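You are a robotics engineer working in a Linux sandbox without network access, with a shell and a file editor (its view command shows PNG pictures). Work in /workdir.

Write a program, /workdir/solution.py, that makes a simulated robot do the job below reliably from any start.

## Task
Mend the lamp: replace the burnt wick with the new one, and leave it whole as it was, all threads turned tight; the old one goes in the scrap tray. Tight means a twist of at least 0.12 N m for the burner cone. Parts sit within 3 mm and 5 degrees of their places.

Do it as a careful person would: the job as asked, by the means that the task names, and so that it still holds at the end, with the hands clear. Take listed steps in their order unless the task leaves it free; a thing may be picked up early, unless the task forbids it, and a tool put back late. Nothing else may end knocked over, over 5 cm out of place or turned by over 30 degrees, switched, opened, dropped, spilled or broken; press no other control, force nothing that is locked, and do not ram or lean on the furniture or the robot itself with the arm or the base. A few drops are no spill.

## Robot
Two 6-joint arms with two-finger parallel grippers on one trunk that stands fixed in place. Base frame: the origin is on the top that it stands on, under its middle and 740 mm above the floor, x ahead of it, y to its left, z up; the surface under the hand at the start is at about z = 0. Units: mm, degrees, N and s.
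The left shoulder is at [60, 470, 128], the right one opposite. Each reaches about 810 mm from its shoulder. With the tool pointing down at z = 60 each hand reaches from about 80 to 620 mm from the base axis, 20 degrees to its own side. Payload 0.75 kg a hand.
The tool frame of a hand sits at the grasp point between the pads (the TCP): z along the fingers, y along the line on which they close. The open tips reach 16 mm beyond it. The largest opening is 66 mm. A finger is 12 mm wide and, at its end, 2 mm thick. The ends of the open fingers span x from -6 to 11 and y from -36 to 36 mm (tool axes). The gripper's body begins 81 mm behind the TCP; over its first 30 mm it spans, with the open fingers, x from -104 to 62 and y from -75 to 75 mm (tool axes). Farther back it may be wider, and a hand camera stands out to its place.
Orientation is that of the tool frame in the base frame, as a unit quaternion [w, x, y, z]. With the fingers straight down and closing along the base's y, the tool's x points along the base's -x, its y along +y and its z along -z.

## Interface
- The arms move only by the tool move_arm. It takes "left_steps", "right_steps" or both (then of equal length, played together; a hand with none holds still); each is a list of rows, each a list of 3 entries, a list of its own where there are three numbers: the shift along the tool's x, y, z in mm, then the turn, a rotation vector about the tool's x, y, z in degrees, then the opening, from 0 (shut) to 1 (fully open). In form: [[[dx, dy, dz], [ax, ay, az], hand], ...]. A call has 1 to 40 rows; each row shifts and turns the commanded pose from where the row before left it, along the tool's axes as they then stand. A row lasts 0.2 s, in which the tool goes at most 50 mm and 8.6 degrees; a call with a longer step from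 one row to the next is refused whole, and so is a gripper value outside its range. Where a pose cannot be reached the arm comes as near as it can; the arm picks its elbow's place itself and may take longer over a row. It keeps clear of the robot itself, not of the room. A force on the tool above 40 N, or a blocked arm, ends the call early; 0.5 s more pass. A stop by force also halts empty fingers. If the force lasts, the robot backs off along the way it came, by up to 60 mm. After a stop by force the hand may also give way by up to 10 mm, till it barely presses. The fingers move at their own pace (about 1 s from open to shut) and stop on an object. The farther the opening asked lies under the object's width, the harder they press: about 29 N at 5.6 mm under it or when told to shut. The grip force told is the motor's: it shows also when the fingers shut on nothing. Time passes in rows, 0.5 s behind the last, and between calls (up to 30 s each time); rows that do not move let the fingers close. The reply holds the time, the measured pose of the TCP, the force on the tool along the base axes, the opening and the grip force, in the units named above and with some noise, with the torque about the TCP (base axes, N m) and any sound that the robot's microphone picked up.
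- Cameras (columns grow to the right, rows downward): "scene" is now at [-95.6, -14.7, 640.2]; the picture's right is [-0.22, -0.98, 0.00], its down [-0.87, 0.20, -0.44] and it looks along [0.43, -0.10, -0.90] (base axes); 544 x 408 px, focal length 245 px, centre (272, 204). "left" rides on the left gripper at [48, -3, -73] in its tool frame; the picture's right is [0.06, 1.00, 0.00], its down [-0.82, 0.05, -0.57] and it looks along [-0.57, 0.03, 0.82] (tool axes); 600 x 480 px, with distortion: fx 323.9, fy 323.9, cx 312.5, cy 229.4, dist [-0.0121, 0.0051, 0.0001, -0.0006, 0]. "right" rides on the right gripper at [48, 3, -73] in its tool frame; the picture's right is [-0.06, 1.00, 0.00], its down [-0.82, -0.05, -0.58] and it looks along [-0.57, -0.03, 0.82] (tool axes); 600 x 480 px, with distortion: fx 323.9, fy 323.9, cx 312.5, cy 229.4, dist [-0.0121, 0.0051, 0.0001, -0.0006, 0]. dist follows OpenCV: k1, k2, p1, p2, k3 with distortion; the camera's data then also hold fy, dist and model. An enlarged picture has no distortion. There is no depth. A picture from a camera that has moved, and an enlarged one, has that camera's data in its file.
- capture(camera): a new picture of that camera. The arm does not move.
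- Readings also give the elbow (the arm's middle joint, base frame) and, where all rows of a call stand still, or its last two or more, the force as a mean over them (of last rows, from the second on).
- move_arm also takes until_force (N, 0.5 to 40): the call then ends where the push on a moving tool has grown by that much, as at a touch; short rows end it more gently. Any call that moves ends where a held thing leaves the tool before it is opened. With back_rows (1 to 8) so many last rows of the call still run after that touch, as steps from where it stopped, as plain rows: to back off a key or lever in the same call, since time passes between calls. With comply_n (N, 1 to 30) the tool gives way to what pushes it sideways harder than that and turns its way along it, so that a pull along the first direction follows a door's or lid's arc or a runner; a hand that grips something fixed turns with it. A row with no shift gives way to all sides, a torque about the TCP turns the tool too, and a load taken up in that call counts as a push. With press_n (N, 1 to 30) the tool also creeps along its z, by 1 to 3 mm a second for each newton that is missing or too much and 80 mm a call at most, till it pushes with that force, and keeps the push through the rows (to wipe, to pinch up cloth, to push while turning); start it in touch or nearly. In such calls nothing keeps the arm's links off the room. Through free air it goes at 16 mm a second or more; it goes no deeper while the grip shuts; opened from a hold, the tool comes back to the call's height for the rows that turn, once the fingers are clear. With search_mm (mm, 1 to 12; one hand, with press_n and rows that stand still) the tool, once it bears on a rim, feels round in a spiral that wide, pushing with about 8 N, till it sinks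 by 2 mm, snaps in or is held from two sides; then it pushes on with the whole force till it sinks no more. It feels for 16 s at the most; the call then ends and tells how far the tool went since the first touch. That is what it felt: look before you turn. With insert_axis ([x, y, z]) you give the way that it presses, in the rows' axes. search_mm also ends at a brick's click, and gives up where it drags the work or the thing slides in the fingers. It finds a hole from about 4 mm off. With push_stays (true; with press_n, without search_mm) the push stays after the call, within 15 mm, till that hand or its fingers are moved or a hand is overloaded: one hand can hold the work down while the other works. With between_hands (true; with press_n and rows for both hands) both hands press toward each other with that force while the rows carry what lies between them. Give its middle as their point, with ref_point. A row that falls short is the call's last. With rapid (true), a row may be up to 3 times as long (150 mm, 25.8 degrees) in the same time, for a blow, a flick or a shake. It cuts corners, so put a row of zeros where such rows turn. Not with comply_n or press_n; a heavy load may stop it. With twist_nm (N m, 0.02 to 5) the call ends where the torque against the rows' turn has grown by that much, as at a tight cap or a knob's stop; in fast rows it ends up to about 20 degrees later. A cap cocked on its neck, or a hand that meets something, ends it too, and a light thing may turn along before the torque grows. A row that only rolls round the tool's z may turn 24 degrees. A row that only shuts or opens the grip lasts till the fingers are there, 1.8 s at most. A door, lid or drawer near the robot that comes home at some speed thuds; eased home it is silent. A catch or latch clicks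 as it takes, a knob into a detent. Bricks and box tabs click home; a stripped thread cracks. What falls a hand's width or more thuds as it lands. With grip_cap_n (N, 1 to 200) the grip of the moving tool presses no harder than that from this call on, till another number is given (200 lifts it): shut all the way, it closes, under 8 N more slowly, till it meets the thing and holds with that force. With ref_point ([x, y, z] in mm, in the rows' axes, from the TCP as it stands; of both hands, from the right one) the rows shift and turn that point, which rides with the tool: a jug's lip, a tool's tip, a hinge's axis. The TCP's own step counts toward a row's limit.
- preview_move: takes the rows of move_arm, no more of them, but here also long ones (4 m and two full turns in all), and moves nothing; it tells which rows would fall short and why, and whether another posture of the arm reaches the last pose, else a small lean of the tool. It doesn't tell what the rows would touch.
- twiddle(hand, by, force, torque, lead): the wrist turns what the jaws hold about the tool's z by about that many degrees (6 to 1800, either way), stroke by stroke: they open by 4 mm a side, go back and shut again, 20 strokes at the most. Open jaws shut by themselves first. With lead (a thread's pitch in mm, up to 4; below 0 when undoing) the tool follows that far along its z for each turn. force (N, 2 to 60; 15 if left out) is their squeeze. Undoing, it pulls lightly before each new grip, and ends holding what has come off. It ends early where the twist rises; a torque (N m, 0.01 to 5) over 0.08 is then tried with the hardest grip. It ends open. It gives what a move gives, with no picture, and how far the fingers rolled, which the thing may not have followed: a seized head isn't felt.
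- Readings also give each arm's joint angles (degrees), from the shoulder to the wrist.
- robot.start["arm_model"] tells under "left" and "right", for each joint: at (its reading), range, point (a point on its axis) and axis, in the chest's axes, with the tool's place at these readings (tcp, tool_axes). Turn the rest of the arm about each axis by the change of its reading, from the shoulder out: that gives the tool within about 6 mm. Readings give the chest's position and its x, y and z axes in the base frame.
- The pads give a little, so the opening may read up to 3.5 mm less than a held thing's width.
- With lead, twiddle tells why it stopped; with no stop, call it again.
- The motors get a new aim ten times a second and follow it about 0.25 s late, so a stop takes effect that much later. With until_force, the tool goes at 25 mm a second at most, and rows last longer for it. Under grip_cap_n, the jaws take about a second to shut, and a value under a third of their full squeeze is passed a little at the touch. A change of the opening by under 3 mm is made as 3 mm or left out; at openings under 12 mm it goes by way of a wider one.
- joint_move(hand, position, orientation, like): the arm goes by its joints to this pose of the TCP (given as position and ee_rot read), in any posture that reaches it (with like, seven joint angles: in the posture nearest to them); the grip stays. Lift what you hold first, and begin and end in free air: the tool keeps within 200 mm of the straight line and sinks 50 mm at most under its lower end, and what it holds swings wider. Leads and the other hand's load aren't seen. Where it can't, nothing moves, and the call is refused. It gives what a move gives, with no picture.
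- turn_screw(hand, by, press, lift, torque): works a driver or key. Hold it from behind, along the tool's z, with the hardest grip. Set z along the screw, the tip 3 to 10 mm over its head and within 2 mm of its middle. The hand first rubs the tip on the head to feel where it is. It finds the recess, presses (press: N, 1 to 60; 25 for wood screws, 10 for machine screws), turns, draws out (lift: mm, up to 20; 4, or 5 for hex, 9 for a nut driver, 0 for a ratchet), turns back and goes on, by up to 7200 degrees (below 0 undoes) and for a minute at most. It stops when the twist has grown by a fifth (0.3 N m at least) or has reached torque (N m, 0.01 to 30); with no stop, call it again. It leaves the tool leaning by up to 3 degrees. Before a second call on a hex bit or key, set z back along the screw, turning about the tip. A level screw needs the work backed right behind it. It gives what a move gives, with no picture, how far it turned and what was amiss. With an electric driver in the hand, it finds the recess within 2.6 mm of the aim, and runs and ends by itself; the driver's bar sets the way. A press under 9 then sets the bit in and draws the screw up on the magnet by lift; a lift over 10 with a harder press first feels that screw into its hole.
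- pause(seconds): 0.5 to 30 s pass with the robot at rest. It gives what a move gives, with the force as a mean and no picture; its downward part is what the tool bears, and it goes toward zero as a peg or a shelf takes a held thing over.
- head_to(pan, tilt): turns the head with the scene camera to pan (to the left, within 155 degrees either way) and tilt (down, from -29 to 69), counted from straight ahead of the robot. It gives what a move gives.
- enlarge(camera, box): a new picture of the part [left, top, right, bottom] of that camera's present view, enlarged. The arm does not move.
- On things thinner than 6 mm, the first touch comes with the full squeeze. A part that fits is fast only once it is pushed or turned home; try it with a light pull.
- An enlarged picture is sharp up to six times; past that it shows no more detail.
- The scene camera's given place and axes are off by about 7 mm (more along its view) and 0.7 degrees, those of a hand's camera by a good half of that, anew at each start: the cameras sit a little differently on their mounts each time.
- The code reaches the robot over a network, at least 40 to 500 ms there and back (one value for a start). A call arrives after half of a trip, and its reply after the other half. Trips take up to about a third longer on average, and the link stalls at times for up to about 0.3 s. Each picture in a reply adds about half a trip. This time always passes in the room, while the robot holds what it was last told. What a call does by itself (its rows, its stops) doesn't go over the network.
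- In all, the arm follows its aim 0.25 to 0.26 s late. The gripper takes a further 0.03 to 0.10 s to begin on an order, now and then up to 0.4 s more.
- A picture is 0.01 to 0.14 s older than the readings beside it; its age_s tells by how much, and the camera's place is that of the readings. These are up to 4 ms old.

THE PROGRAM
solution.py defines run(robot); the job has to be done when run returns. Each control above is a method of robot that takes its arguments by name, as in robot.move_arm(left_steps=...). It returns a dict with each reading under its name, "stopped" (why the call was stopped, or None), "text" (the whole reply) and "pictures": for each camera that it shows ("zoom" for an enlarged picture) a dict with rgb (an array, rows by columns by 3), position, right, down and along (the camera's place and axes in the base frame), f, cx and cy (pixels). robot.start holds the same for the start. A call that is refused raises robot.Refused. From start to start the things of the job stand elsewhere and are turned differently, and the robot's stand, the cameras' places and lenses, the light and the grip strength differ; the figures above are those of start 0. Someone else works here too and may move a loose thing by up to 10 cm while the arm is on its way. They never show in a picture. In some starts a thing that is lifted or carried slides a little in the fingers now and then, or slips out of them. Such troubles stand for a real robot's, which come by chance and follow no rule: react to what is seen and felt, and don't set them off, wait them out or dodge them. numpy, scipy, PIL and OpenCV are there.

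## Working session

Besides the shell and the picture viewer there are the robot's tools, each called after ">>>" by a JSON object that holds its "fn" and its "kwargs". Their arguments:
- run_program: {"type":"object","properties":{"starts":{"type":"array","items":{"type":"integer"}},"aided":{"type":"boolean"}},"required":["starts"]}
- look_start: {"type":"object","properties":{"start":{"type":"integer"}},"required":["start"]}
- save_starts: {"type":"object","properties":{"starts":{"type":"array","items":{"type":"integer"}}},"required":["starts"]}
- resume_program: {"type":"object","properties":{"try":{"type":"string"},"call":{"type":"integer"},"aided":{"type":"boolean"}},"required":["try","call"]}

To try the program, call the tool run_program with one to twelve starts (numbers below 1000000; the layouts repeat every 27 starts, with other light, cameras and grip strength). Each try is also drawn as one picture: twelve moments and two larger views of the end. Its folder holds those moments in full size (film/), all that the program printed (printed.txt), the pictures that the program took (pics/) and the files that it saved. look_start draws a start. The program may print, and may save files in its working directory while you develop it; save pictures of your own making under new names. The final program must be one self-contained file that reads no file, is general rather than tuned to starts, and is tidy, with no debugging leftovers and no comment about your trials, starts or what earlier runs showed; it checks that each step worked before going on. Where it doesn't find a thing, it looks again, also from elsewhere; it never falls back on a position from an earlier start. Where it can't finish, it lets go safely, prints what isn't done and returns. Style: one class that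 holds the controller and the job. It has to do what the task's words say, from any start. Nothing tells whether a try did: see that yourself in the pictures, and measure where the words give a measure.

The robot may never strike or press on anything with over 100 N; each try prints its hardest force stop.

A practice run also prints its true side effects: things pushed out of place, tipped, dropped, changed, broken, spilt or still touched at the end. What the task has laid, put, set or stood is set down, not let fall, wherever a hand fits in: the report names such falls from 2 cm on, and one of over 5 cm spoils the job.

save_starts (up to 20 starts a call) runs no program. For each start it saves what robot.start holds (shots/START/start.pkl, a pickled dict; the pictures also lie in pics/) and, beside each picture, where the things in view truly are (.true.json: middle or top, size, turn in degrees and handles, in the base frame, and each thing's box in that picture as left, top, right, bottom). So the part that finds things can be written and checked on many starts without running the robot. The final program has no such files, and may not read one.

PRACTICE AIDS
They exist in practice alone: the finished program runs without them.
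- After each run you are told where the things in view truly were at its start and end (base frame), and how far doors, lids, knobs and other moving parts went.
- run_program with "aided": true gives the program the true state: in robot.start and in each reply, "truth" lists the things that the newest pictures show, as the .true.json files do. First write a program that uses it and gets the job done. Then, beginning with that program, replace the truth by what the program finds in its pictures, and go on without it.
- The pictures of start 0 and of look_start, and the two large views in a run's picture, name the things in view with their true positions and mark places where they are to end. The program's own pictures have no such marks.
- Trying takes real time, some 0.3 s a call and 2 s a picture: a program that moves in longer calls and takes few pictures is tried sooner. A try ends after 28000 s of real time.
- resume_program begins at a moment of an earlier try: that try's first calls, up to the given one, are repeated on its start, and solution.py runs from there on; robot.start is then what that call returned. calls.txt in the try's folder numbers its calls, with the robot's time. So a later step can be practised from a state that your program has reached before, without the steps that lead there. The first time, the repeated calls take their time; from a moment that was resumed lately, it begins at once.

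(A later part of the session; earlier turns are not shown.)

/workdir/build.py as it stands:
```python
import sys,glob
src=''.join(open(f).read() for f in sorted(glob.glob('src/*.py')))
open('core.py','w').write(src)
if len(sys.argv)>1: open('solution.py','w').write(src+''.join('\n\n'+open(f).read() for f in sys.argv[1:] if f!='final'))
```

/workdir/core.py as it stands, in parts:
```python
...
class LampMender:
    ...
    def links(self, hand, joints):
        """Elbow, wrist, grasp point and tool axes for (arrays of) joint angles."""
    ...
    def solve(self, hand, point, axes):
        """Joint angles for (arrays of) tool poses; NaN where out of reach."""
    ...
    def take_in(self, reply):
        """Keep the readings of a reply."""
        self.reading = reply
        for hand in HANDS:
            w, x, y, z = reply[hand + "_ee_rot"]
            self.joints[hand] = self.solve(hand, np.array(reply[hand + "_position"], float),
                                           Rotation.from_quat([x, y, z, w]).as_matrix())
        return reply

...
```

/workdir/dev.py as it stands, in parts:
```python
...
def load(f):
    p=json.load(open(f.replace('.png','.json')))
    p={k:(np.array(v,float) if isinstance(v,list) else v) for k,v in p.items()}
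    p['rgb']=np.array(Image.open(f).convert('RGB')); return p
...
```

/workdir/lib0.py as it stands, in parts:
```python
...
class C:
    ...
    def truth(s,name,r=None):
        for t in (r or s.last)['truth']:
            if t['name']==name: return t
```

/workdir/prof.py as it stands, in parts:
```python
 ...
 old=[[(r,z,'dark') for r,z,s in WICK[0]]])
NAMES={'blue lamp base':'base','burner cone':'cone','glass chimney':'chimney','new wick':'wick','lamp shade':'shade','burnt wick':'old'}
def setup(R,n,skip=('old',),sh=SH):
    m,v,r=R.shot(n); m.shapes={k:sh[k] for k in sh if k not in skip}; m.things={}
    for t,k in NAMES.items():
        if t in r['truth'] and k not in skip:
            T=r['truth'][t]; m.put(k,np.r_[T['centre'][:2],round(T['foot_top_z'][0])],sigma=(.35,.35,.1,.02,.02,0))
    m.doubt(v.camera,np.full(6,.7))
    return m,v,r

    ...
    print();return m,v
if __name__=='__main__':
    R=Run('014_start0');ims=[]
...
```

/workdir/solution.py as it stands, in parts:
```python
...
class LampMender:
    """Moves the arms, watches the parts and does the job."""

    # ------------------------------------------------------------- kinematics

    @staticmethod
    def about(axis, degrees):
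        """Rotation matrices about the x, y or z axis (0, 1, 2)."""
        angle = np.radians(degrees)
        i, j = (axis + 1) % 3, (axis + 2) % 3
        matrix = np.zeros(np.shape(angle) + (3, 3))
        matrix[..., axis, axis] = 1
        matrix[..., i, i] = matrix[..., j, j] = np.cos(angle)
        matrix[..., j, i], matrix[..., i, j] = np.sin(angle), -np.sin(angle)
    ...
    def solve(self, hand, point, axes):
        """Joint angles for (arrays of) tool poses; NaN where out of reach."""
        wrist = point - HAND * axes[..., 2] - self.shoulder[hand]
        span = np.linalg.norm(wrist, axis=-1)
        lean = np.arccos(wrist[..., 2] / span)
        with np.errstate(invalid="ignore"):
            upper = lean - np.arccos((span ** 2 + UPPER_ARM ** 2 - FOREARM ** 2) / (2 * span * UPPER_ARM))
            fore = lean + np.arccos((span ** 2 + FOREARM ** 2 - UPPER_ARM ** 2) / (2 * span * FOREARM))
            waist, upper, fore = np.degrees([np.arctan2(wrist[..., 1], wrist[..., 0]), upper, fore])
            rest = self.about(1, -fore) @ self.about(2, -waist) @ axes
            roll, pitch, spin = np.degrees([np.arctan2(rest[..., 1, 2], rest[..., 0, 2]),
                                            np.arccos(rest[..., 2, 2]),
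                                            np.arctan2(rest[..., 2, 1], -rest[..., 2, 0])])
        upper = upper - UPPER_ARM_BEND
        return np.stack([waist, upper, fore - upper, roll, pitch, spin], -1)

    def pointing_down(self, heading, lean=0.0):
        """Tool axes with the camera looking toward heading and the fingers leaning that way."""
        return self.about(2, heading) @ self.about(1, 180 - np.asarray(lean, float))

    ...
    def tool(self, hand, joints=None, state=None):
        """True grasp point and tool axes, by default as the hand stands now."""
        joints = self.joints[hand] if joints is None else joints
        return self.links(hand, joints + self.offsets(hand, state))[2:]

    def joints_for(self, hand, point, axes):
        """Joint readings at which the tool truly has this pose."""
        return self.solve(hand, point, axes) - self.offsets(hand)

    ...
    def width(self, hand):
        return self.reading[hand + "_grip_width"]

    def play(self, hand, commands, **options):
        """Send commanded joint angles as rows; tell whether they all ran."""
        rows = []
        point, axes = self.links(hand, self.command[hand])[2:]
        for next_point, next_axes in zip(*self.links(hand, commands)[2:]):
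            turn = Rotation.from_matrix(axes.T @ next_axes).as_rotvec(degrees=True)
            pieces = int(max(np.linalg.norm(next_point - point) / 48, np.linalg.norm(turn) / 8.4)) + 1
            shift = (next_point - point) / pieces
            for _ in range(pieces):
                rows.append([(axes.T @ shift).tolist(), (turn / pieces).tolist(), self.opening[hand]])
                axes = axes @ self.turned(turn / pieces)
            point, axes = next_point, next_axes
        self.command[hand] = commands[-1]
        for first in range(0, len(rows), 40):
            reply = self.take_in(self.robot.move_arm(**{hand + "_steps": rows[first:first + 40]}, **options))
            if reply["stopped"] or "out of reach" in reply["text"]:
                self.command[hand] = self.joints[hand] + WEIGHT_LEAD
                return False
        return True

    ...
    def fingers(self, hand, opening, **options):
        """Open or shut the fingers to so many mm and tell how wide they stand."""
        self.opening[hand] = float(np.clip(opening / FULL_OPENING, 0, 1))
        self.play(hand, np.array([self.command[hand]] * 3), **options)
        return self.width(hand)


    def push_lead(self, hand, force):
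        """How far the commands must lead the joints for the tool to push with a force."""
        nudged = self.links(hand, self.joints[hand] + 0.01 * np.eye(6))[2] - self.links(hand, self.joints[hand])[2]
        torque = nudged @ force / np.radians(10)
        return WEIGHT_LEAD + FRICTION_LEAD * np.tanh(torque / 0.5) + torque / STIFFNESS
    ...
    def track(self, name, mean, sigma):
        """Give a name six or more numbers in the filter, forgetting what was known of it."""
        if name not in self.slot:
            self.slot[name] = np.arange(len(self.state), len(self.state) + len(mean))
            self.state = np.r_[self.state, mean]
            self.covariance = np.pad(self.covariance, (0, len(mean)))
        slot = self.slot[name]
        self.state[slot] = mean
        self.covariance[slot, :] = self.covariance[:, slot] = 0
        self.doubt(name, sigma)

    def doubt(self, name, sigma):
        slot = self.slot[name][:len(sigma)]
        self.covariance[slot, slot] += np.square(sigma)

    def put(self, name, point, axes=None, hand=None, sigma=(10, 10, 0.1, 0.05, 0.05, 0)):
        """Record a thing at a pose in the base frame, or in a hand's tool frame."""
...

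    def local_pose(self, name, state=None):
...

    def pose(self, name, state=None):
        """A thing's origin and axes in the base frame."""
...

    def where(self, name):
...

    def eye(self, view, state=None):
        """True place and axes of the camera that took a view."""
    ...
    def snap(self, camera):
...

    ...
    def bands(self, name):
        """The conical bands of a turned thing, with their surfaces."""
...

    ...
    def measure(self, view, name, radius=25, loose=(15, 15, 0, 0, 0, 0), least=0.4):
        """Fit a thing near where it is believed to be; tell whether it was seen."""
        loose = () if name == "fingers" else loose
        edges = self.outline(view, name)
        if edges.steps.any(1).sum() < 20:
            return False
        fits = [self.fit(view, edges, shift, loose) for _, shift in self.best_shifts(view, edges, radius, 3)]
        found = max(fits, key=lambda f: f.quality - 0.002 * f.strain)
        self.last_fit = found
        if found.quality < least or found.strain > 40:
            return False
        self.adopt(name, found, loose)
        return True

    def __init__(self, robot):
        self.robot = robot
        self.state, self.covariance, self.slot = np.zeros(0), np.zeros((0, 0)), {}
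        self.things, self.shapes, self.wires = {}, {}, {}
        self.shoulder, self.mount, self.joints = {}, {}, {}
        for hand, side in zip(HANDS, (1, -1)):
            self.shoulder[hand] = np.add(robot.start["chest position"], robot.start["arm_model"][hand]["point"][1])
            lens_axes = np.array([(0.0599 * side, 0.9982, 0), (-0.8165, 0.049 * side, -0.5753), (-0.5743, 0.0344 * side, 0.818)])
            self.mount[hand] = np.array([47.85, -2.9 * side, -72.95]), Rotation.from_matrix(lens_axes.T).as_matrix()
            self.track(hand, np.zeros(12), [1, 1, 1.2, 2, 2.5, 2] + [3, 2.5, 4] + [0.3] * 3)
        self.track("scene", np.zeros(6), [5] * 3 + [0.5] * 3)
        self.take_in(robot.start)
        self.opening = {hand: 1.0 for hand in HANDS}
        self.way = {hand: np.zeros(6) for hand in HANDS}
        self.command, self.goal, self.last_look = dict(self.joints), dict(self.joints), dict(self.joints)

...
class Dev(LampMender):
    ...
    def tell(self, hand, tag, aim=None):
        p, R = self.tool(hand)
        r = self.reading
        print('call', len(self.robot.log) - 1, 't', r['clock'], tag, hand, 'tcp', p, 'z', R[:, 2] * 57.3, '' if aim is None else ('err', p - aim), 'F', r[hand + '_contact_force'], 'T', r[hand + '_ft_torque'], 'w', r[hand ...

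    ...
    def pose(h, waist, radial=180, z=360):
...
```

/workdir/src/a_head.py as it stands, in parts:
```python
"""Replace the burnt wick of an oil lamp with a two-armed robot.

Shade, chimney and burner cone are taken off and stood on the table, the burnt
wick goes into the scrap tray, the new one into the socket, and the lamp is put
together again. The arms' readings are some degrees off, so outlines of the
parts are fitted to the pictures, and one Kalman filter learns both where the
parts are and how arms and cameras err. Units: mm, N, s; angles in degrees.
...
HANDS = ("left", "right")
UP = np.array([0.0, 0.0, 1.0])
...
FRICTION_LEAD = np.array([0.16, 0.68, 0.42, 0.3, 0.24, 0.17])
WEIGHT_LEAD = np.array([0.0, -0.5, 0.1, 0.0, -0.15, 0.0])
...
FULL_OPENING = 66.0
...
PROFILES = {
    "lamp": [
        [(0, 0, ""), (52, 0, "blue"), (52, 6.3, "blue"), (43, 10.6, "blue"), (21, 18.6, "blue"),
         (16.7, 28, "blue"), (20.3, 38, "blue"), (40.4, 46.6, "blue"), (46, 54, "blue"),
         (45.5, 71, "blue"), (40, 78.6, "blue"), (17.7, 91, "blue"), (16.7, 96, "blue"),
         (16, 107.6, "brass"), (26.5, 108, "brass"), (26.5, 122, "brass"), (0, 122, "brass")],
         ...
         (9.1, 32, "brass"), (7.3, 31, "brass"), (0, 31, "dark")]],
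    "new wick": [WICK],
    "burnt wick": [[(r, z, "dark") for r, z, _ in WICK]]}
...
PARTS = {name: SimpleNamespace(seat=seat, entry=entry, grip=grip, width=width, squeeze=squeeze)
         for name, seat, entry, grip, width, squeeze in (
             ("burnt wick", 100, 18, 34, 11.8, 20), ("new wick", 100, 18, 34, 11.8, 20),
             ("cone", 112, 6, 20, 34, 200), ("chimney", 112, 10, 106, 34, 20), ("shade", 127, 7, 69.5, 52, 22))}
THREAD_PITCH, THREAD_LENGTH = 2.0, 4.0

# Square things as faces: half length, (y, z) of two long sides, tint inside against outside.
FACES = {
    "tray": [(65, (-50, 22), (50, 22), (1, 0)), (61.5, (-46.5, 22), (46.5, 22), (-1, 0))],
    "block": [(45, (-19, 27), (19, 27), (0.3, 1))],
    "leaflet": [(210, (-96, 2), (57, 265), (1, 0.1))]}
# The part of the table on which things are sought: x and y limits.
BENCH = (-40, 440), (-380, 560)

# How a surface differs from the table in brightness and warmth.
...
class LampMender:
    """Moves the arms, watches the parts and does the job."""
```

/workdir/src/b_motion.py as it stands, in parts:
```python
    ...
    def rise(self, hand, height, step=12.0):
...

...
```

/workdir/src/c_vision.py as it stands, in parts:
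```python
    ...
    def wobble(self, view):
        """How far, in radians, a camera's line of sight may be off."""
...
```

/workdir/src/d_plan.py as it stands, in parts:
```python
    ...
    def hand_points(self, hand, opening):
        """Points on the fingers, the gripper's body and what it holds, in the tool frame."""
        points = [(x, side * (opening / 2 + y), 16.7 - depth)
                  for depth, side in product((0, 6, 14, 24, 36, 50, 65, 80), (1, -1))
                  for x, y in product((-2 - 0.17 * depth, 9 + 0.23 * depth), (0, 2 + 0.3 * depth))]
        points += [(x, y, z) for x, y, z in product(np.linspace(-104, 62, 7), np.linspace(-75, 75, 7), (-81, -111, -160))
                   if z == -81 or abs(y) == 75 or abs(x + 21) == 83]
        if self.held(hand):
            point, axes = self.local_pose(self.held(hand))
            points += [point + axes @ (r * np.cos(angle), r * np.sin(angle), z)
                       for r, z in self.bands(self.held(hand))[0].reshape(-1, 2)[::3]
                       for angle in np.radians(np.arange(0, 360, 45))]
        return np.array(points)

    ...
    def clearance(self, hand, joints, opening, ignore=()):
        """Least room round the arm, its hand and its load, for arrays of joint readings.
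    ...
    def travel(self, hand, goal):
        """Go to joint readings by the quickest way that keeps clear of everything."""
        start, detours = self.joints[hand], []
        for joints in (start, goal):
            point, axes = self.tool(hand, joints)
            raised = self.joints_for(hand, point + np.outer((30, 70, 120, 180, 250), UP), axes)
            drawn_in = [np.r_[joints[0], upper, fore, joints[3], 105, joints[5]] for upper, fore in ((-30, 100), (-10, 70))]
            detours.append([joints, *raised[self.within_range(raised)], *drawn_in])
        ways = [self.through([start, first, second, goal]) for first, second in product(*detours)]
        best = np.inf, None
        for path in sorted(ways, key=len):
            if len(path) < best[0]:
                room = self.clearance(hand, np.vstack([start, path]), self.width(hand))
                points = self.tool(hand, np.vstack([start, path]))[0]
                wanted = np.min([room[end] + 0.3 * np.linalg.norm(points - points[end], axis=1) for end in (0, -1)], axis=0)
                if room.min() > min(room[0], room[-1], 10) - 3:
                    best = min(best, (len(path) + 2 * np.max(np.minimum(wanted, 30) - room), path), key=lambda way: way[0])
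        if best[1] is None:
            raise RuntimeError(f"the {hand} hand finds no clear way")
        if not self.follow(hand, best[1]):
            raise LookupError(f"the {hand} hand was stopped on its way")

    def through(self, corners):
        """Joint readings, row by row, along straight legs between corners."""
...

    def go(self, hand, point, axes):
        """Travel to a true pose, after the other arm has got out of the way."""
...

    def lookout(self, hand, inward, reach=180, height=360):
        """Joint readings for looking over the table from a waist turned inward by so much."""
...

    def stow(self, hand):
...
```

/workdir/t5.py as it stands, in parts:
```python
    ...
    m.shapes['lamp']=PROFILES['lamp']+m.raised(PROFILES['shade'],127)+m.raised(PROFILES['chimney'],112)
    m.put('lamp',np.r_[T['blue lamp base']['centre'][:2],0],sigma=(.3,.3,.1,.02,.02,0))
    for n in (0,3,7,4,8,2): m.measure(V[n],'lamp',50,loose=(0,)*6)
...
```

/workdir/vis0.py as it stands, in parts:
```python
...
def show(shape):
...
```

```bash
cd /workdir && python3 - <<'E'
s=open('src/d_plan.py').read()
s=s.replace('''[np.r_[joints[0], upper, fore, joints[3], 105, joints[5]] for upper, fore in ((-30, 100), (-10, 70))]''','''[np.r_[joints[0], arm, joints[5]] for arm in ((-27, 90, 0, 117), (-5, 70, 0, 115))]''')
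open('src/d_plan.py','w').write(s)
E
cat > src/e_job.py <<'E'
    # ----------------------------------------------------------------- finding

    def survey(self):
        """Views of the whole table, from the scene camera and from each free hand."""
        views = []
        for hand in HANDS:
            self.stow(hand)
        for hand in HANDS:
            if not self.held(hand):
                self.fingers(hand, FULL_OPENING)
                for inward in (35, 65, 90) if hand == "left" else (65, 90):
                    self.travel(hand, self.lookout(hand, inward))
                    views.append(self.snap(hand))
        return views + [self.snap("scene")]

    def stances(self, name, lying=False):
        """The heights and axes in which a thing may rest on the table."""
        if name in FACES:
            yaws = range(-140, -39, 10) if name == "leaflet" else range(0, 180, 12)
            return [(0, self.about(2, yaw)) for yaw in yaws]
        if lying:
            height, tilt = LYING[name]
            return [(height, self.about(2, yaw) @ self.about(1, tilt)) for yaw in range(0, 360, 20)]
        return [(0, np.eye(3))]

    def find(self, name, views):
        """Seek a thing in views and keep its pose; tell whether it was found."""
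        found = self.search(views, name, self.stances(name), CELL.get(name, 120))
        if name in LYING and (not found or found[0][0] < 0.8):
            found = sorted(found + self.search(views, name, self.stances(name, True), 160), key=lambda each: -each[0])
        if not found or found[0][0] < 0.6:
            return False
        self.put(name, *found[0][1], sigma=(25, 25, 0.1, 0.05, 0.05, 5))
        for view in views:
            self.measure(view, name, 6 + view.focal[0] * self.wobble(view), loose=(0,) * 6, least=0.45)
        return True

    def look_around(self, names):
        """Find things, looking again from other places if one does not show."""
        views = self.survey()
        for name in names:
            for reach in (320, 400, None):
                if self.find(name, views):
                    break
                if reach is None:
                    raise RuntimeError(f"the {name} is nowhere to be seen")
                for hand in HANDS:
                    if not self.held(hand):
                        for inward in (50, 85):
                            self.travel(hand, self.lookout(hand, inward, reach, 320))
                            views.append(self.snap(hand))
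                        self.stow(hand)

    def sight(self, hand, name, radius=25):
        """Measure a thing, and the lamp if it is near, with a hand's camera."""
        view = self.snap(hand)
        if self.held(hand):
            self.measure(view, self.held(hand), 8, loose=(3, 0, 6, 0, 3, 0), least=0.3)
        if not self.measure(view, name, radius, loose=(15, 15, 0, 0, 0, 10 * self.lies(name))):
            raise LookupError(f"the {name} is not where it was")

    def lies(self, name):
        return self.pose(name)[1][2, 2] < 0.7

    # ---------------------------------------------------------------- handling

    def stack(self, parts):
        """Record which parts are on the lamp; they are seen as one thing with it."""
        self.on_lamp = parts
        self.shapes["lamp"] = PROFILES["lamp"] + [[(r, z + PARTS[name].seat, surface) for r, z, surface in line]
                                                  for name in parts for line in PROFILES[name]]

    def top(self, name):
        return self.bands(name)[0][:, 1::2].max()

    def part_pose(self, name):
        if name in self.on_lamp:
            return self.where("lamp") + PARTS[name].seat * UP, np.eye(3)
        return self.pose(name)

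    def grasp_point(self, name, axes):
        """Where the grasp point of a tool with these axes has to be to grip a part."""
        point, own_axes = self.part_pose(name)
        pad = (0, 0, 10) if name == "cone" else (2, 0, 14 if own_axes[2, 2] < 0.7 else 10)
        return point + PARTS[name].grip * own_axes[:, 2] - axes @ pad

    def plan_grasp(self, hand, name):
        """Cost and tool axes of the best grasp, and how far the tool is lifted before and after."""
        point, own_axes = self.part_pose(name)
        spin, lean = np.reshape(np.meshgrid(np.arange(0, 360, 15), (0,) if name == "cone" else LEANS), (2, -1))
        axes = own_axes @ self.pointing_down(spin, lean)
        slant = np.degrees(np.arccos(-axes[:, 2, 2].clip(-1, 1)))
        costs = np.where((np.abs(axes[:, 2, 1]) < 0.05) & (slant < 55), 0.04 * (np.abs(lean) + slant) + (lean < 0), np.inf)
        points = self.grasp_point(name, axes)
        support = "lamp" if name in self.on_lamp else name
        hover = max(self.where(support)[2] + self.top(support) * own_axes[2, 2] + 33 - np.median(points[:, 2]), 40)
        lift = hover if support == name else max(self.top_without(name) + 10 - point[2], hover)
        cost, index = self.choose(hand, points, axes, (0, hover, lift), PARTS[name].width + 24, (support, "table"), costs)
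        return SimpleNamespace(cost=cost, hand=hand, axes=axes[index], hover=hover, lift=lift, support=support)

    def top_without(self, name):
        """Height of the lamp without one of its parts."""
        return max([134] + [PARTS[other].seat + self.top(other) for other in self.on_lamp if other != name])

    def close_on(self, name, grasp):
        """Look at a part from above, go down round it and shut the fingers."""
        hand, axes, part = grasp.hand, grasp.axes, PARTS[name]
        self.fingers(hand, FULL_OPENING)
        self.go(hand, self.grasp_point(name, axes) + grasp.hover * UP, axes)
        self.sight(hand, grasp.support, 70)
        self.move(hand, self.grasp_point(name, axes) + grasp.hover * UP, axes, within=2)
        self.sight(hand, grasp.support)
        self.fingers(hand, part.width + 24)
        self.move(hand, self.grasp_point(name, axes), axes, step=8, within=1.2)
        self.measure(self.snap(hand), grasp.support, 12)
        self.squeeze(hand, name)

    def squeeze(self, hand, name):
        if abs(self.fingers(hand, 0, grip_cap_n=PARTS[name].squeeze) - PARTS[name].width + 1) > 4:
            raise LookupError(f"the fingers have missed the {name}")

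    def pick(self, name, wanted):
        """Take a part up, with the wanted hand if it can; tell which hand holds it."""
        hands = [self.lamp_hand] if name in self.on_lamp else HANDS
        grasp = min((self.plan_grasp(hand, name) for hand in hands), key=lambda g: g.cost + 6 * (g.hand != wanted))
        if grasp.cost == np.inf:
            raise RuntimeError(f"no hand can get at the {name}")
        hand = grasp.hand
        if name == "cone" and name in self.on_lamp:
            self.unscrew(grasp)
        else:
            self.close_on(name, grasp)
        (point, axes), (tool_point, tool_axes) = self.part_pose(name), self.tool(hand)
        if name == "cone" and name in self.on_lamp:
            point = point + THREAD_LENGTH * UP
        grip = (point + PARTS[name].grip * axes[:, 2] - tool_point) @ tool_axes * (1, 0, 1)
        along = axes[:, 2] @ tool_axes
        axes = self.about(1, np.degrees(np.arctan2(along[0], along[2])))
        self.put(name, grip - PARTS[name].grip * axes[:, 2], axes, hand, sigma=(0.8, 0.2, 1.5, 0.3, 0.5, 0))
        self.stack([other for other in self.on_lamp if other != name])
        self.doubt("lamp", (1, 1))
        self.move(hand, self.grasp_point(name, tool_axes) + grasp.lift * UP, grasp.axes, step=10)
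        return hand

    def tool_for(self, hand, foot, axes):
        """Tool poses at which the held part has its foot and axes so."""
        point, own_axes = self.local_pose(self.held(hand))
        tool_axes = axes @ own_axes.T
        return foot - tool_axes @ point, tool_axes

    def let_go(self, hand, rise):
        """Open the fingers on a part that has been set down, and draw the hand up."""
        name = self.held(hand)
        self.relax(hand)
        del self.things[name]
        self.fingers(hand, PARTS[name].width + 20)
        self.rise(hand, rise, step=8)
        self.fingers(hand, FULL_OPENING)

    def park(self, hand, name, taker):
        """Stand the held part on a free spot of the table where a hand can take it again."""
        radius = self.bands(name)[0][:, 0::2].max()
        spots = np.array([(x, y, 0.0) for x in range(20, 381, 20) for y in range(-340, 341, 20)])
        room = self.room(spots + 10 * UP) - radius
        costs = 0.1 * np.maximum(60 - room, 0) + 0.003 * np.linalg.norm(spots - self.where("lamp"), axis=1)
        for other in self.things.keys() & {"lamp", "tray", "new wick", "cone"} - {name}:
            needed = 170 if name == "chimney" or other == "lamp" else 110
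            costs += 0.04 * np.maximum(needed - np.linalg.norm(spots - self.where(other), axis=1), 0)
        for arm in {hand, taker}:
            costs += 0.02 * np.maximum(np.linalg.norm(spots[:, :2] - self.shoulder[arm][:2], axis=1) - 470, 0)
        costs[room < 25] = np.inf
        spot, spin = np.reshape(np.meshgrid(np.argsort(costs)[:60], np.arange(0, 360, 20)), (2, -1))
        points, axes = self.tool_for(hand, spots[spot], self.about(2, spin))
        cost, index = self.choose(hand, points, axes, (0, 45), PARTS[name].width + 24, ("table",), costs[spot])
        if cost == np.inf:
            raise RuntimeError(f"there is no room to set the {name} down")
        self.go(hand, points[index] + 45 * UP, axes[index])
        self.measure(self.snap(hand), name, 8, loose=(3, 0, 6, 0, 3, 0), least=0.3)
        point, axes = self.tool_for(hand, spots[spot[index]], self.about(2, spin[index]))
        self.move(hand, point + 10 * UP, axes, step=10)
        self.feel_down(hand, point, axes, 14)
        foot = self.where(name) * (1, 1, 0)
        self.let_go(hand, 45)
        self.put(name, foot, sigma=(2, 2, 0.1, 0.05, 0.05, 0))
        self.sight(hand, name)

    def scrap(self, hand, name):
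        """Lay the held wick in the tray, slanting so that it comes to lie; tell whether the hand reaches."""
        heading, spin, slant = np.reshape(np.meshgrid(np.arange(0, 360, 15), (0, 180), (30, 38)), (3, -1))
        wick_axes = self.about(2, heading) @ self.about(1, slant) @ self.about(2, spin)
        offsets = self.about(2, heading) @ (-22, 0, 4) + np.outer(4.7 * np.sin(np.radians(slant)), UP)
        points, axes = self.tool_for(hand, self.where("tray") + offsets, wick_axes)
        cost, index = self.choose(hand, points, axes, (0, 60), 30, ("table",), 0.1 * (38 - slant))
        if cost > 8:
            return False
        self.go(hand, points[index] + 60 * UP, axes[index])
        self.sight(hand, "tray", 50)
        point, axes = self.tool_for(hand, self.where("tray") + offsets[index], wick_axes[index])
        self.move(hand, point + 10 * UP, axes, step=10)
        self.feel_down(hand, point, axes, 16)
        self.let_go(hand, 60)
        self.snap(hand)
        return True

    def fit_on(self, hand, name):
        """Put the held part in its seat on the lamp; tell whether the hand could go there."""
        part, spins = PARTS[name], np.arange(0, 360, 10)
        if hand != self.lamp_hand or self.local_pose(name)[1][2, 2] > -0.85:
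            return False
        above = self.top_without(name) + 12 - part.seat
        points, axes = self.tool_for(hand, self.where("lamp") + part.seat * UP, self.about(2, spins))
        costs = 0.0
        if name == "cone":
            costs = 0.1 * np.abs(self.joints_for(hand, points, axes)[:, 5] - self.stroke_range(hand)[0])
        cost, index = self.choose(hand, points, axes, (0, above), part.width + 20, ("lamp",), costs)
        if cost == np.inf:
            return False

        def seated():
            return self.tool_for(hand, self.where("lamp") + part.seat * UP, self.about(2, spins[index]))

        self.go(hand, points[index] + above * UP, axes[index])
        for attempt in range(8):
            if name != "shade":
                self.sight(hand, "lamp", 40)
            point, axes = seated()
            self.move(hand, point + (above if attempt == 0 else part.entry + 8) * UP, axes, within=1.5, tip=self.local_pose(name)[0])
            self.move(hand, point + (part.entry + 8) * UP, axes, step=10, within=1.0, tip=self.local_pose(name)[0])
            if name != "shade":
                self.sight(hand, "lamp", 15)
            point, axes = seated()
            self.move(hand, point + (part.entry + 3) * UP, axes, step=5, within=0.7, tip=self.local_pose(name)[0])
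            short = self.feel_down(hand, point + THREAD_LENGTH * UP * (name == "cone"), axes, 8)
            if short < 0.5 * part.entry:
                break
            self.relax(hand)
            self.rise(hand, part.entry + 8 - short, step=5)
        else:
            raise RuntimeError(f"the {name} does not go into its seat")
        if name == "cone":
            self.screw_on(hand)
        self.let_go(hand, max(self.top_without(None), part.seat + self.top(name)) + 33 - self.tool(hand)[0][2])
        self.stack(self.on_lamp + [name])
        self.doubt("lamp", (1, 1))
        self.sight(hand, "lamp")
        return True

    # -------------------------------------------------------------- the thread

    def cone_joints(self, hand, height, spin):
        """Joint readings for gripping the cone, so far above its seat, with the wrist at an angle."""
        point = self.where("lamp") + (PARTS["cone"].seat + PARTS["cone"].grip + 10 + height) * UP
        heading = np.degrees(np.arctan2(*(point - self.shoulder[hand])[1::-1]))
        joints = self.joints_for(hand, point, self.pointing_down(heading))
        return joints + np.multiply.outer(spin - joints[5], np.eye(6)[5])

    def stroke_range(self, hand):
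        """The widest range through which the wrist can turn over the lamp without meeting anything."""
        spins = np.arange(-150, 151, 10)
        free = self.clearance(hand, self.cone_joints(hand, 0, spins), 50, ("lamp",)) > 3
        runs = np.split(spins, np.flatnonzero(np.diff(free)) + 1)[int(not free[0])::2]
        return max(runs, key=len)[[0, -1]]

    def turn(self, hand, by, press=0.0, pace=8.0, **options):
        """Turn the gripped cone, following its thread; tell how far the wrist went and whether all the way."""
        start, (point, axes) = self.joints[hand], self.tool(hand)
        change = self.joints_for(hand, point - THREAD_PITCH * by / 360 * UP, axes) - start + by * np.eye(6)[5]
        lead = self.push_lead(hand, -press * UP) if press else WEIGHT_LEAD
        if press:
            self.play(hand, np.array([start + lead] * 2))
        count = int(abs(by) / pace) + 1
        done = self.play(hand, start + lead + np.outer(np.r_[1:count + 1, count] / count, change), **options)
        self.relax(hand)
        return abs(self.joints[hand][5] - start[5]), done

    def regrip(self, hand, height, spin):
        """Let the cone go, turn the wrist back and grip it again."""
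        self.fingers(hand, 46)
        self.follow(hand, self.through([self.joints[hand], self.cone_joints(hand, height + 2, spin)]))
        self.measure(self.snap(hand), "lamp", 15)
        self.move(hand, *self.tool(hand, self.cone_joints(hand, height, spin)), step=5, within=0.8)
        self.squeeze(hand, "cone")

    def unscrew(self, grasp):
        """Grip the cone and turn it off its thread; the lamp is held down for the first hard part."""
        hand, total = grasp.hand, 360 * THREAD_LENGTH / THREAD_PITCH + 90
        low, high = self.stroke_range(hand)
        grasp.axes = self.tool(hand, self.cone_joints(hand, 0, high))[1]
        self.close_on("cone", grasp)
        turned = self.turn(hand, -40, press=6, pace=4)[0]
        while True:
            turned += self.turn(hand, max(low - self.joints[hand][5], turned - total))[0]
            if turned > total - 10:
                break
            self.regrip(hand, THREAD_PITCH * turned / 360, high)
        grasp.axes = self.tool(hand)[1]

    def screw_on(self, hand):
        """Turn the cone down its thread till it meets its seat, then tighten it."""
        low, high = self.stroke_range(hand)
        self.relax(hand)
        turned = 0
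        for _ in range(12):
            angle, done = self.turn(hand, high - self.joints[hand][5], press=2, twist_nm=0.1)
            turned += angle
            if not done:
                break
            held = self.things.pop("cone")
            self.regrip(hand, max(THREAD_LENGTH - THREAD_PITCH * turned / 360, 0), low)
            self.things["cone"] = held
        for _ in range(3):
            self.turn(hand, 30, press=6, pace=2, twist_nm=0.2)

    # ----------------------------------------------------------------- the job

    def bring(self, name, place):
        """Take a part to the table, the tray or the lamp, by way of the table if it must change hands."""
        wanted = self.lamp_hand
        for _ in range(8):
            hand = self.pick(name, wanted)
            if place == "table":
                return self.park(hand, name, wanted)
            if self.scrap(hand, name) if place == "tray" else self.fit_on(hand, name):
                return
            if place == "tray":
                wanted = HANDS[hand == "left"]
            self.park(hand, name, wanted)

    def mend(self):
        self.stack(["burnt wick", "cone", "chimney", "shade"])
        for hand in HANDS:
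            self.measure(self.view_of(hand, self.robot.start["pictures"][hand]), "fingers", 30)
        self.look_around(["lamp", "leaflet", "tray", "block", "new wick"])
        self.lamp_hand = min(HANDS, key=lambda hand: np.linalg.norm(self.where("lamp") - self.shoulder[hand]))
        for name, place in STEPS:
            self.bring(name, place)
        for hand in HANDS:
            self.stow(hand)
E
python3 - <<'E'
s=open('/workdir/src_old/e_job.py').read()
s=s[:s.index('    @staticmethod')].replace('self.things, self.shapes, self.wires = {}, {}, {}','self.things, self.shapes, self.on_lamp, self.lamp_hand = {}, dict(PROFILES), [], None')
h=open('/workdir/src/a_head.py').read()
h=h.replace('''THREAD_PITCH, THREAD_LENGTH = 2.0, 4.0
''','''THREAD_PITCH, THREAD_LENGTH = 2.0, 4.0
LYING = {"new wick": (10.5, 97), "burnt wick": (10.5, 97)}  # height of the foot's middle, and tilt
LEANS = (-58, -50, -44, -20, -10, 0, 10, 20, 28, 44, 50, 58)  # of the fingers against a part's axis
STEPS = [("shade", "table"), ("chimney", "table"), ("cone", "table"), ("burnt wick", "tray"),
         ("new wick", "lamp"), ("cone", "lamp"), ("chimney", "lamp"), ("shade", "lamp")]
''').replace('''BENCH = (-40, 440), (-380, 560)
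''','''BENCH = (-40, 480), (-380, 560)
CELL = {"lamp": 80, "leaflet": 80, "tray": 160, "block": 160}
''')
open('/workdir/src/a_head.py','w').write(h+'\n'+s)
E
cat > dbg.py <<'E'
import pickle, copy, time, traceback, functools
np.set_printoptions(precision=1, suppress=True, linewidth=200)
LOG = open('log.txt', 'w')
def say(*a):
    print(*a, file=LOG, flush=True)


class Spy:
    def __init__(self, robot):
        self.robot, self.start, self.Refused = robot, robot.start, robot.Refused
        self.log, self.shots, self.truth = [('start', {}, self.lean(robot.start))], 0, {}
        self.note(robot.start)

    @staticmethod
    def lean(r):
        d = dict(r)
        d['pictures'] = {c: {a: b for a, b in p.items() if a != 'rgb'} for c, p in r.get('pictures', {}).items()}
        d.pop('arm_model', None)
        return d

    def note(self, r):
        for t in r.get('truth') or []:
            if 'centre' in t: self.truth[t['name']] = t

    def __getattr__(self, name):
        def call(**kw):
            r = getattr(self.robot, name)(**kw)
            self.log.append((name, kw, self.lean(r)))
            self.note(r)
            self.shots += bool(r.get('pictures'))
            if r.get('stopped') or name not in ('move_arm', 'capture', 'enlarge') or 'out of reach' in r['text'] or 'sound' in r['text'].lower():
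                say('   !! call', len(self.log) - 1, name, '|', r.get('stopped'), '|', ' '.join(l for l in r['text'].splitlines() if not l.startswith(('left_', 'right_', 'chest', 'head', 'clock')))[:300])
            return r
        return call


TRUE = {'lamp': 'blue lamp base', 'cone': 'burner cone', 'chimney': 'glass chimney', 'shade': 'lamp shade', 'tray': 'scrap tray'}
class Dev(LampMender):
    KEEP = ('state', 'covariance', 'slot', 'things', 'shapes', 'joints', 'on_lamp', 'lamp_hand')

    def __init__(self, robot):
        self.records = []
        super().__init__(Spy(robot))

    def stamp(self):
        return 'c%d t%.0f' % (len(self.robot.log) - 1, self.reading['clock'])

    def view_of(self, camera, picture):
        view = super().view_of(camera, picture)
        view.shot = self.robot.shots
        self.record(view, 'snap', ())
        return view

    def record(self, view, what, args):
        d = {k: copy.deepcopy(getattr(self, k)) for k in self.KEEP}
        d['reading'] = Spy.lean(self.reading)
        self.records.append(dict(self=d, shot=view.shot, camera=view.camera, what=what, args=args, call=len(self.robot.log) - 1, truth=dict(self.robot.truth)))

    def true_of(self, name):
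        t = self.robot.truth.get(TRUE.get(name, name))
        return 'true %s z%.0f tilt %s yaw %s' % (np.array(t['centre'][:2]), t['foot_top_z'][0], t['tilt'], t['yaw']) if t else ''

    def measure(self, view, name, *a, **k):
        self.record(view, 'measure', (name, a, k))
        self.last_fit = None
        before = self.local_pose(name)[0].copy() if name in self.things else 0
        ok = super().measure(view, name, *a, **k)
        f = self.last_fit
        extra = ''
        if name in self.things:
            extra = '%s d%s' % (self.where(name), self.local_pose(name)[0] - before)
            if self.things[name].hand: extra += ' inhand %s rot %s' % (self.local_pose(name)[0], self.state[self.slot[name]][3:5])
        say('     ', self.stamp(), 'shot', view.shot, 'rec', len(self.records) - 1, view.camera, 'measure', name, 'ok' if ok else 'NO', f and ('m%.2f q%.2f s%.0f' % (f.merit, f.quality, f.strain)), extra, self.true_of(name))
        return ok

    def search(self, views, name, *a, **k):
        t = time.time()
        found = super().search(views, name, *a, **k)
        say('     search', name, '%.0fs' % (time.time() - t), [(round(s, 2), p[0].round().tolist()) for s, p in found[:4]])
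        return found

    def tell(self, hand, tag, aim=None):
        p, R = self.tool(hand)
        r = self.reading
        say('   ', self.stamp(), tag, hand, 'tcp', p, '' if aim is None else 'err %s' % (p - aim), 'F', r[hand + '_contact_force'], 'Tz', r[hand + '_ft_torque'][2], 'w', r[hand + '_grip_width'], 'q', self.joints[hand].round())

    def move(self, hand, point, *a, **k):
        n = len(self.robot.log); r = super().move(hand, point, *a, **k); self.tell(hand, 'move*%d' % (len(self.robot.log) - n), point); return r

    def travel(self, hand, goal):
        super().travel(hand, goal); self.tell(hand, 'travel', self.tool(hand, goal)[0])

    def feel_down(self, hand, point, *a):
        self.feeling = point
        try: return super().feel_down(hand, point, *a)
        finally: self.feeling = None

    def follow(self, hand, *a, **k):
        r = super().follow(hand, *a, **k)
        if getattr(self, 'feeling', None) is not None: self.tell(hand, '  feel %.1f' % (self.tool(hand, a[0][-1])[0][2] - self.feeling[2]), self.feeling)
        return r

    def squeeze(self, hand, name):
        try: super().squeeze(hand, name)
        finally: self.tell(hand, 'squeeze %s' % self.reading[hand + '_grasp_force'])

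    def relax(self, hand):
        self.tell(hand, 'before relax'); super().relax(hand)

    def turn(self, hand, by, *a, **k):
        r = super().turn(hand, by, *a, **k); self.tell(hand, 'turn %.0f %s -> %.0f %s' % (by, k, *r))
        if self.robot.truth: self.robot.capture(camera=hand); say('        ', self.true_of('lamp'), '|', self.true_of('cone'))
        return r

    def choose(self, hand, points, axes, *a):
        r = super().choose(hand, points, axes, *a); say('    choose', hand, '%.1f' % r[0], points[r[1]], 'z', axes[r[1]][:, 2].round(2).tolist()); return r

    def bring(self, name, place):
        self.checkpoint('%s>%s' % (name.replace(' ', ''), place)); say('=====', self.stamp(), name, place); return super().bring(name, place)

    def dump(self):
        pickle.dump(dict(points=getattr(self, 'points', {}), log=self.robot.log, records=self.records, last={k: getattr(self, k) for k in self.KEEP}), open('log.pkl', 'wb'))

    def checkpoint(self, tag):
        d = copy.deepcopy({k: v for k, v in self.__dict__.items() if k not in ('robot', 'records', 'points', 'last_fit', 'reading')})
        d['reading'] = Spy.lean(self.reading)
        self.__dict__.setdefault('points', {})[tag] = (len(self.robot.log) - 1, d)

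    @classmethod
    def restore(cls, robot, blob):
        import base64, zlib
        self = cls.__new__(cls)
        self.__dict__.update(pickle.loads(zlib.decompress(base64.b64decode(blob))))
        self.robot, self.records = Spy(robot), []
        return self
E
cat > exp.py <<'E'
def run(robot):
    m = Dev(robot)
    try:
        m.mend()
        print('finished', m.stamp())
    except Exception as e:
        say(traceback.format_exc()); print('FAILED', m.stamp(), repr(e))
    finally:
        m.dump()
E
python3 build.py dbg.py exp.py && python3 -c "import ast;ast.parse(open('solution.py').read())"
```

```text
(no output)
```

```bash
cd /workdir && sed -i 's/(10.5, 97)/(11, 97)/g' src/a_head.py && python3 build.py && cat > fake.py <<'E'
"""Kinematic stand-in for planner checks."""
from core import *
import pickle,json,sys,time,traceback
np.set_printoptions(precision=0,suppress=True,linewidth=200)
class Fake:
    def __init__(s,n):
        s.start=pickle.load(open(f'shots/{n}/start.pkl','rb')); s.r={k:v for k,v in s.start.items() if k!='pictures'}; s.w=0; s.t=0; s.calls=0
        s.pose={h:(np.array(s.r[h+'_position'],float),Rotation.from_quat(np.roll(s.r[h+'_ee_rot'],-1)).as_matrix()) for h in HANDS}
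    def move_arm(s,left_steps=None,right_steps=None,**k):
        h='left' if left_steps else 'right'; rows=left_steps or right_steps; p,A=s.pose[h]
        for d,a,o in rows:
            assert np.linalg.norm(d)<=50 and np.linalg.norm(a)<=24
            p=p+A@d; A=A@Rotation.from_rotvec(a,degrees=True).as_matrix()
        s.pose[h]=p,A; s.t+=.2*len(rows)+.8; s.calls+=1
        m=s.m; q=m.solve(h,p,A); old=m.joints[h]
        c=q-WEIGHT_LEAD; q=np.clip(old,c-FRICTION_LEAD,c+FRICTION_LEAD); p,A=m.links(h,q)[2:]
        r=dict(s.r); r[h+'_position']=p; r[h+'_ee_rot']=np.roll(Rotation.from_matrix(A).as_quat(),1); r[h+'_grip_width']=66*o if o else s.w
        r['stopped']='twist' if 'twist_nm' in k and s.twists>1 else None; s.twists=getattr(s,'twists',0)+('twist_nm' in k)*(len(rows)>2); r['text']=''; s.r=r
        return r
class Dry(LampMender):
    def snap(s,c): return None
    def measure(s,*a,**k): return True
    def view_of(s,*a): return None
    def squeeze(s,h,n): s.robot.w=PARTS[n].width-1; super().squeeze(h,n)
    def feel_down(s,h,p,A,b): s.move(h,p,A); return 0
    def look_around(s,names):
        s.survey()
        for n in names: s.put(n,*s.T[n])
    def choose(s,h,points,axes,rises,opening,ignore,costs=0.):
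        r=super().choose(h,points,axes,rises,opening,ignore,costs); s.note.append('%s%.1f'%(h[0],r[0])); return r
    def bring(s,n,p): s.note.append('|'+n[:3]); super().bring(n,p)
    def park(s,h,n,t): super().park(h,n,t); s.note.append('@%d,%d'%tuple(s.where(n)[:2].round(-1)))
    def stroke_range(s,h): r=super().stroke_range(h); s.note.append(str(r) if np.ptp(r)<300 else ''); return r
def layout(n):
    T={}
    for c in ('scene','left','right'):
        for t in json.load(open(f'shots/{n}/pics/000_{c}.true.json'))['things']: T[t['name']]=t
    o={}
    for k,t in (('lamp','blue lamp base'),('leaflet','leaflet'),('tray','scrap tray'),('new wick','new wick')):
        t=T.get(t) or dict(centre=[400,450],yaw=-90); o[k]=np.r_[t.get('centre',t.get('top'))[:2],0.],LampMender.about(2,t['yaw'])
        if t.get('tilt'): A=LampMender.about(2,-93)@LampMender.about(1,97); o[k]=np.r_[t['centre'][:2],7.8]-26*A[:,2],A
    y=[y for y in (-70,-120,-170,-20,30) if all(np.hypot(*(o[k][0][:2]-(110,y)))>d for k,d in (('lamp',100),('tray',85),('new wick',40)))]
    o['block']=np.array([110,(y or [-400])[0],0.]),np.eye(3)
    return o
if __name__=='__main__':
  for n in map(int,sys.argv[1:]):
    f=Fake(n); m=Dry(f); f.m=m; f.twists=0; m.T=layout(n); m.note=[]; t=time.time()
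    try: m.mend(); r='ok'
    except (RuntimeError,LookupError) as e: r=repr(e)
    print(n,r,'%.0fs sim %.0fs %d calls'%(time.time()-t,f.t,f.calls),*[x for x in m.note if x],flush=True)
E
export OMP_NUM_THREADS=1 OPENBLAS_NUM_THREADS=1; python3 fake.py 0 4
```

```text
0 ok 2s sim 689s 300 calls |sha l0.0 l0.6 @380,160 |chi l0.0 l0.5 @40,160 |con l0.0 l1.8 @340,20 |bur l0.0 linf l2.4 @120,20 l0.3 r0.8 rinf r2.7 @120,20 l0.3 r0.8 linf l2.5 @120,20 l0.3 r0.8 rinf r2.7 @120,20 l0.3 r0.8 linf l2.5 @120,20 l0.3 r0.8 rinf r2.7 @120,20 l0.3 r0.8 linf l2.5 @120,20 l0.3 r0.8 rinf r2.7 @120,20 |new l1.0 r0.0 l0.0 |con l0.0 r0.9 l0.9 |chi l0.0 r3.5 l0.0 |sha l0.0 r4.6 l0.0
4 RuntimeError('no hand can get at the new wick') 1s sim 520s 226 calls |sha l0.1 l1.6 @240,340 |chi l0.1 l1.4 @300,40 |con l0.2 [-150  -40] l0.6 @160,40 |bur l0.2 linf l2.7 @240,-40 l0.4 r1.1 rinf r2.9 @240,-60 l1.1 r0.3 linf l2.7 @240,-40 l0.4 r1.0 rinf r2.9 @240,-60 l1.1 r0.3 linf l2.7 @240,-40 l0.4 r1.0 rinf r2.9 @240,-60 l1.1 r0.3 linf l2.7 @240,-40 l0.4 r1.0 rinf r2.9 @240,-60 |new linf rinf
```

```bash
cd /workdir && python3 - <<'E'
s=open('src/d_plan.py').read()
s=s.replace('''        points += [(x, y, z) for x, y, z in product(np.linspace(-104, 62, 7), np.linspace(-75, 75, 7), (-81, -111, -160))
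                   if z == -81 or abs(y) == 75 or abs(x + 21) == 83]
''','''        for x, y, z in product(np.linspace(-104, 62, 7), np.linspace(-75, 75, 7), (-81, -111, -160)):
            if z == -81 or abs(y) == 75 or abs(x + 21) == 83:
                rounded = 110 / max(np.hypot(x, y), 110)
                points.append((x * rounded, y * rounded, z))
''')
open('src/d_plan.py','w').write(s)
s=open('src/e_job.py').read()
s=s.replace('(0, 60), 30, ("table",)','(0, 60), 30, ("table", "tray")')
open('src/e_job.py','w').write(s)
E
python3 build.py; cat > t6.py <<'E'
from fake import *
f=Fake(4); m=Dry(f); f.m=m; m.note=[]; m.stack([])
for k,v in layout(4).items(): m.put(k,*v); print(k,v[0])
A=m.pose('new wick')[1]
for sp in (0,180):
  for L in LEANS:
    a=A@m.pointing_down(sp,L)
    if a[2,2]<-.5:
        p=m.grasp_point('new wick',a); q=m.joints_for('right',p,a); print(sp,L,p,q,m.clearance('right',q,36,('new wick','table')))
E
python3 t6.py
```

```text
lamp [ 17. 138.   0.]
leaflet [445. 413.   0.]
tray [195. 175.   0.]
new wick [ 139. -114.   11.]
block [110. -70.   0.]
0 44 [ 137. -160.   14.] [ 65.   4. 160. 152.  38.   9.] -20.65789161280962
0 50 [ 137. -160.   15.] [ 67.   0. 157. 146.  26.  17.] -5.908602912935841
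0 58 [ 137. -158.   16.] [ 69.  -2. 152. 122.  13.  43.] 13.9459501398884
180 -58 [ 137. -155.   19.] [  70.   -3.  151.  120.   13. -134.] 42.89468812818087
180 -50 [ 137. -157.   18.] [  67.   -0.  156.  145.   25. -161.] 26.335447129040148
180 -44 [ 137. -158.   17.] [  66.    4.  159.  151.   37. -170.] 11.962568318099997
```

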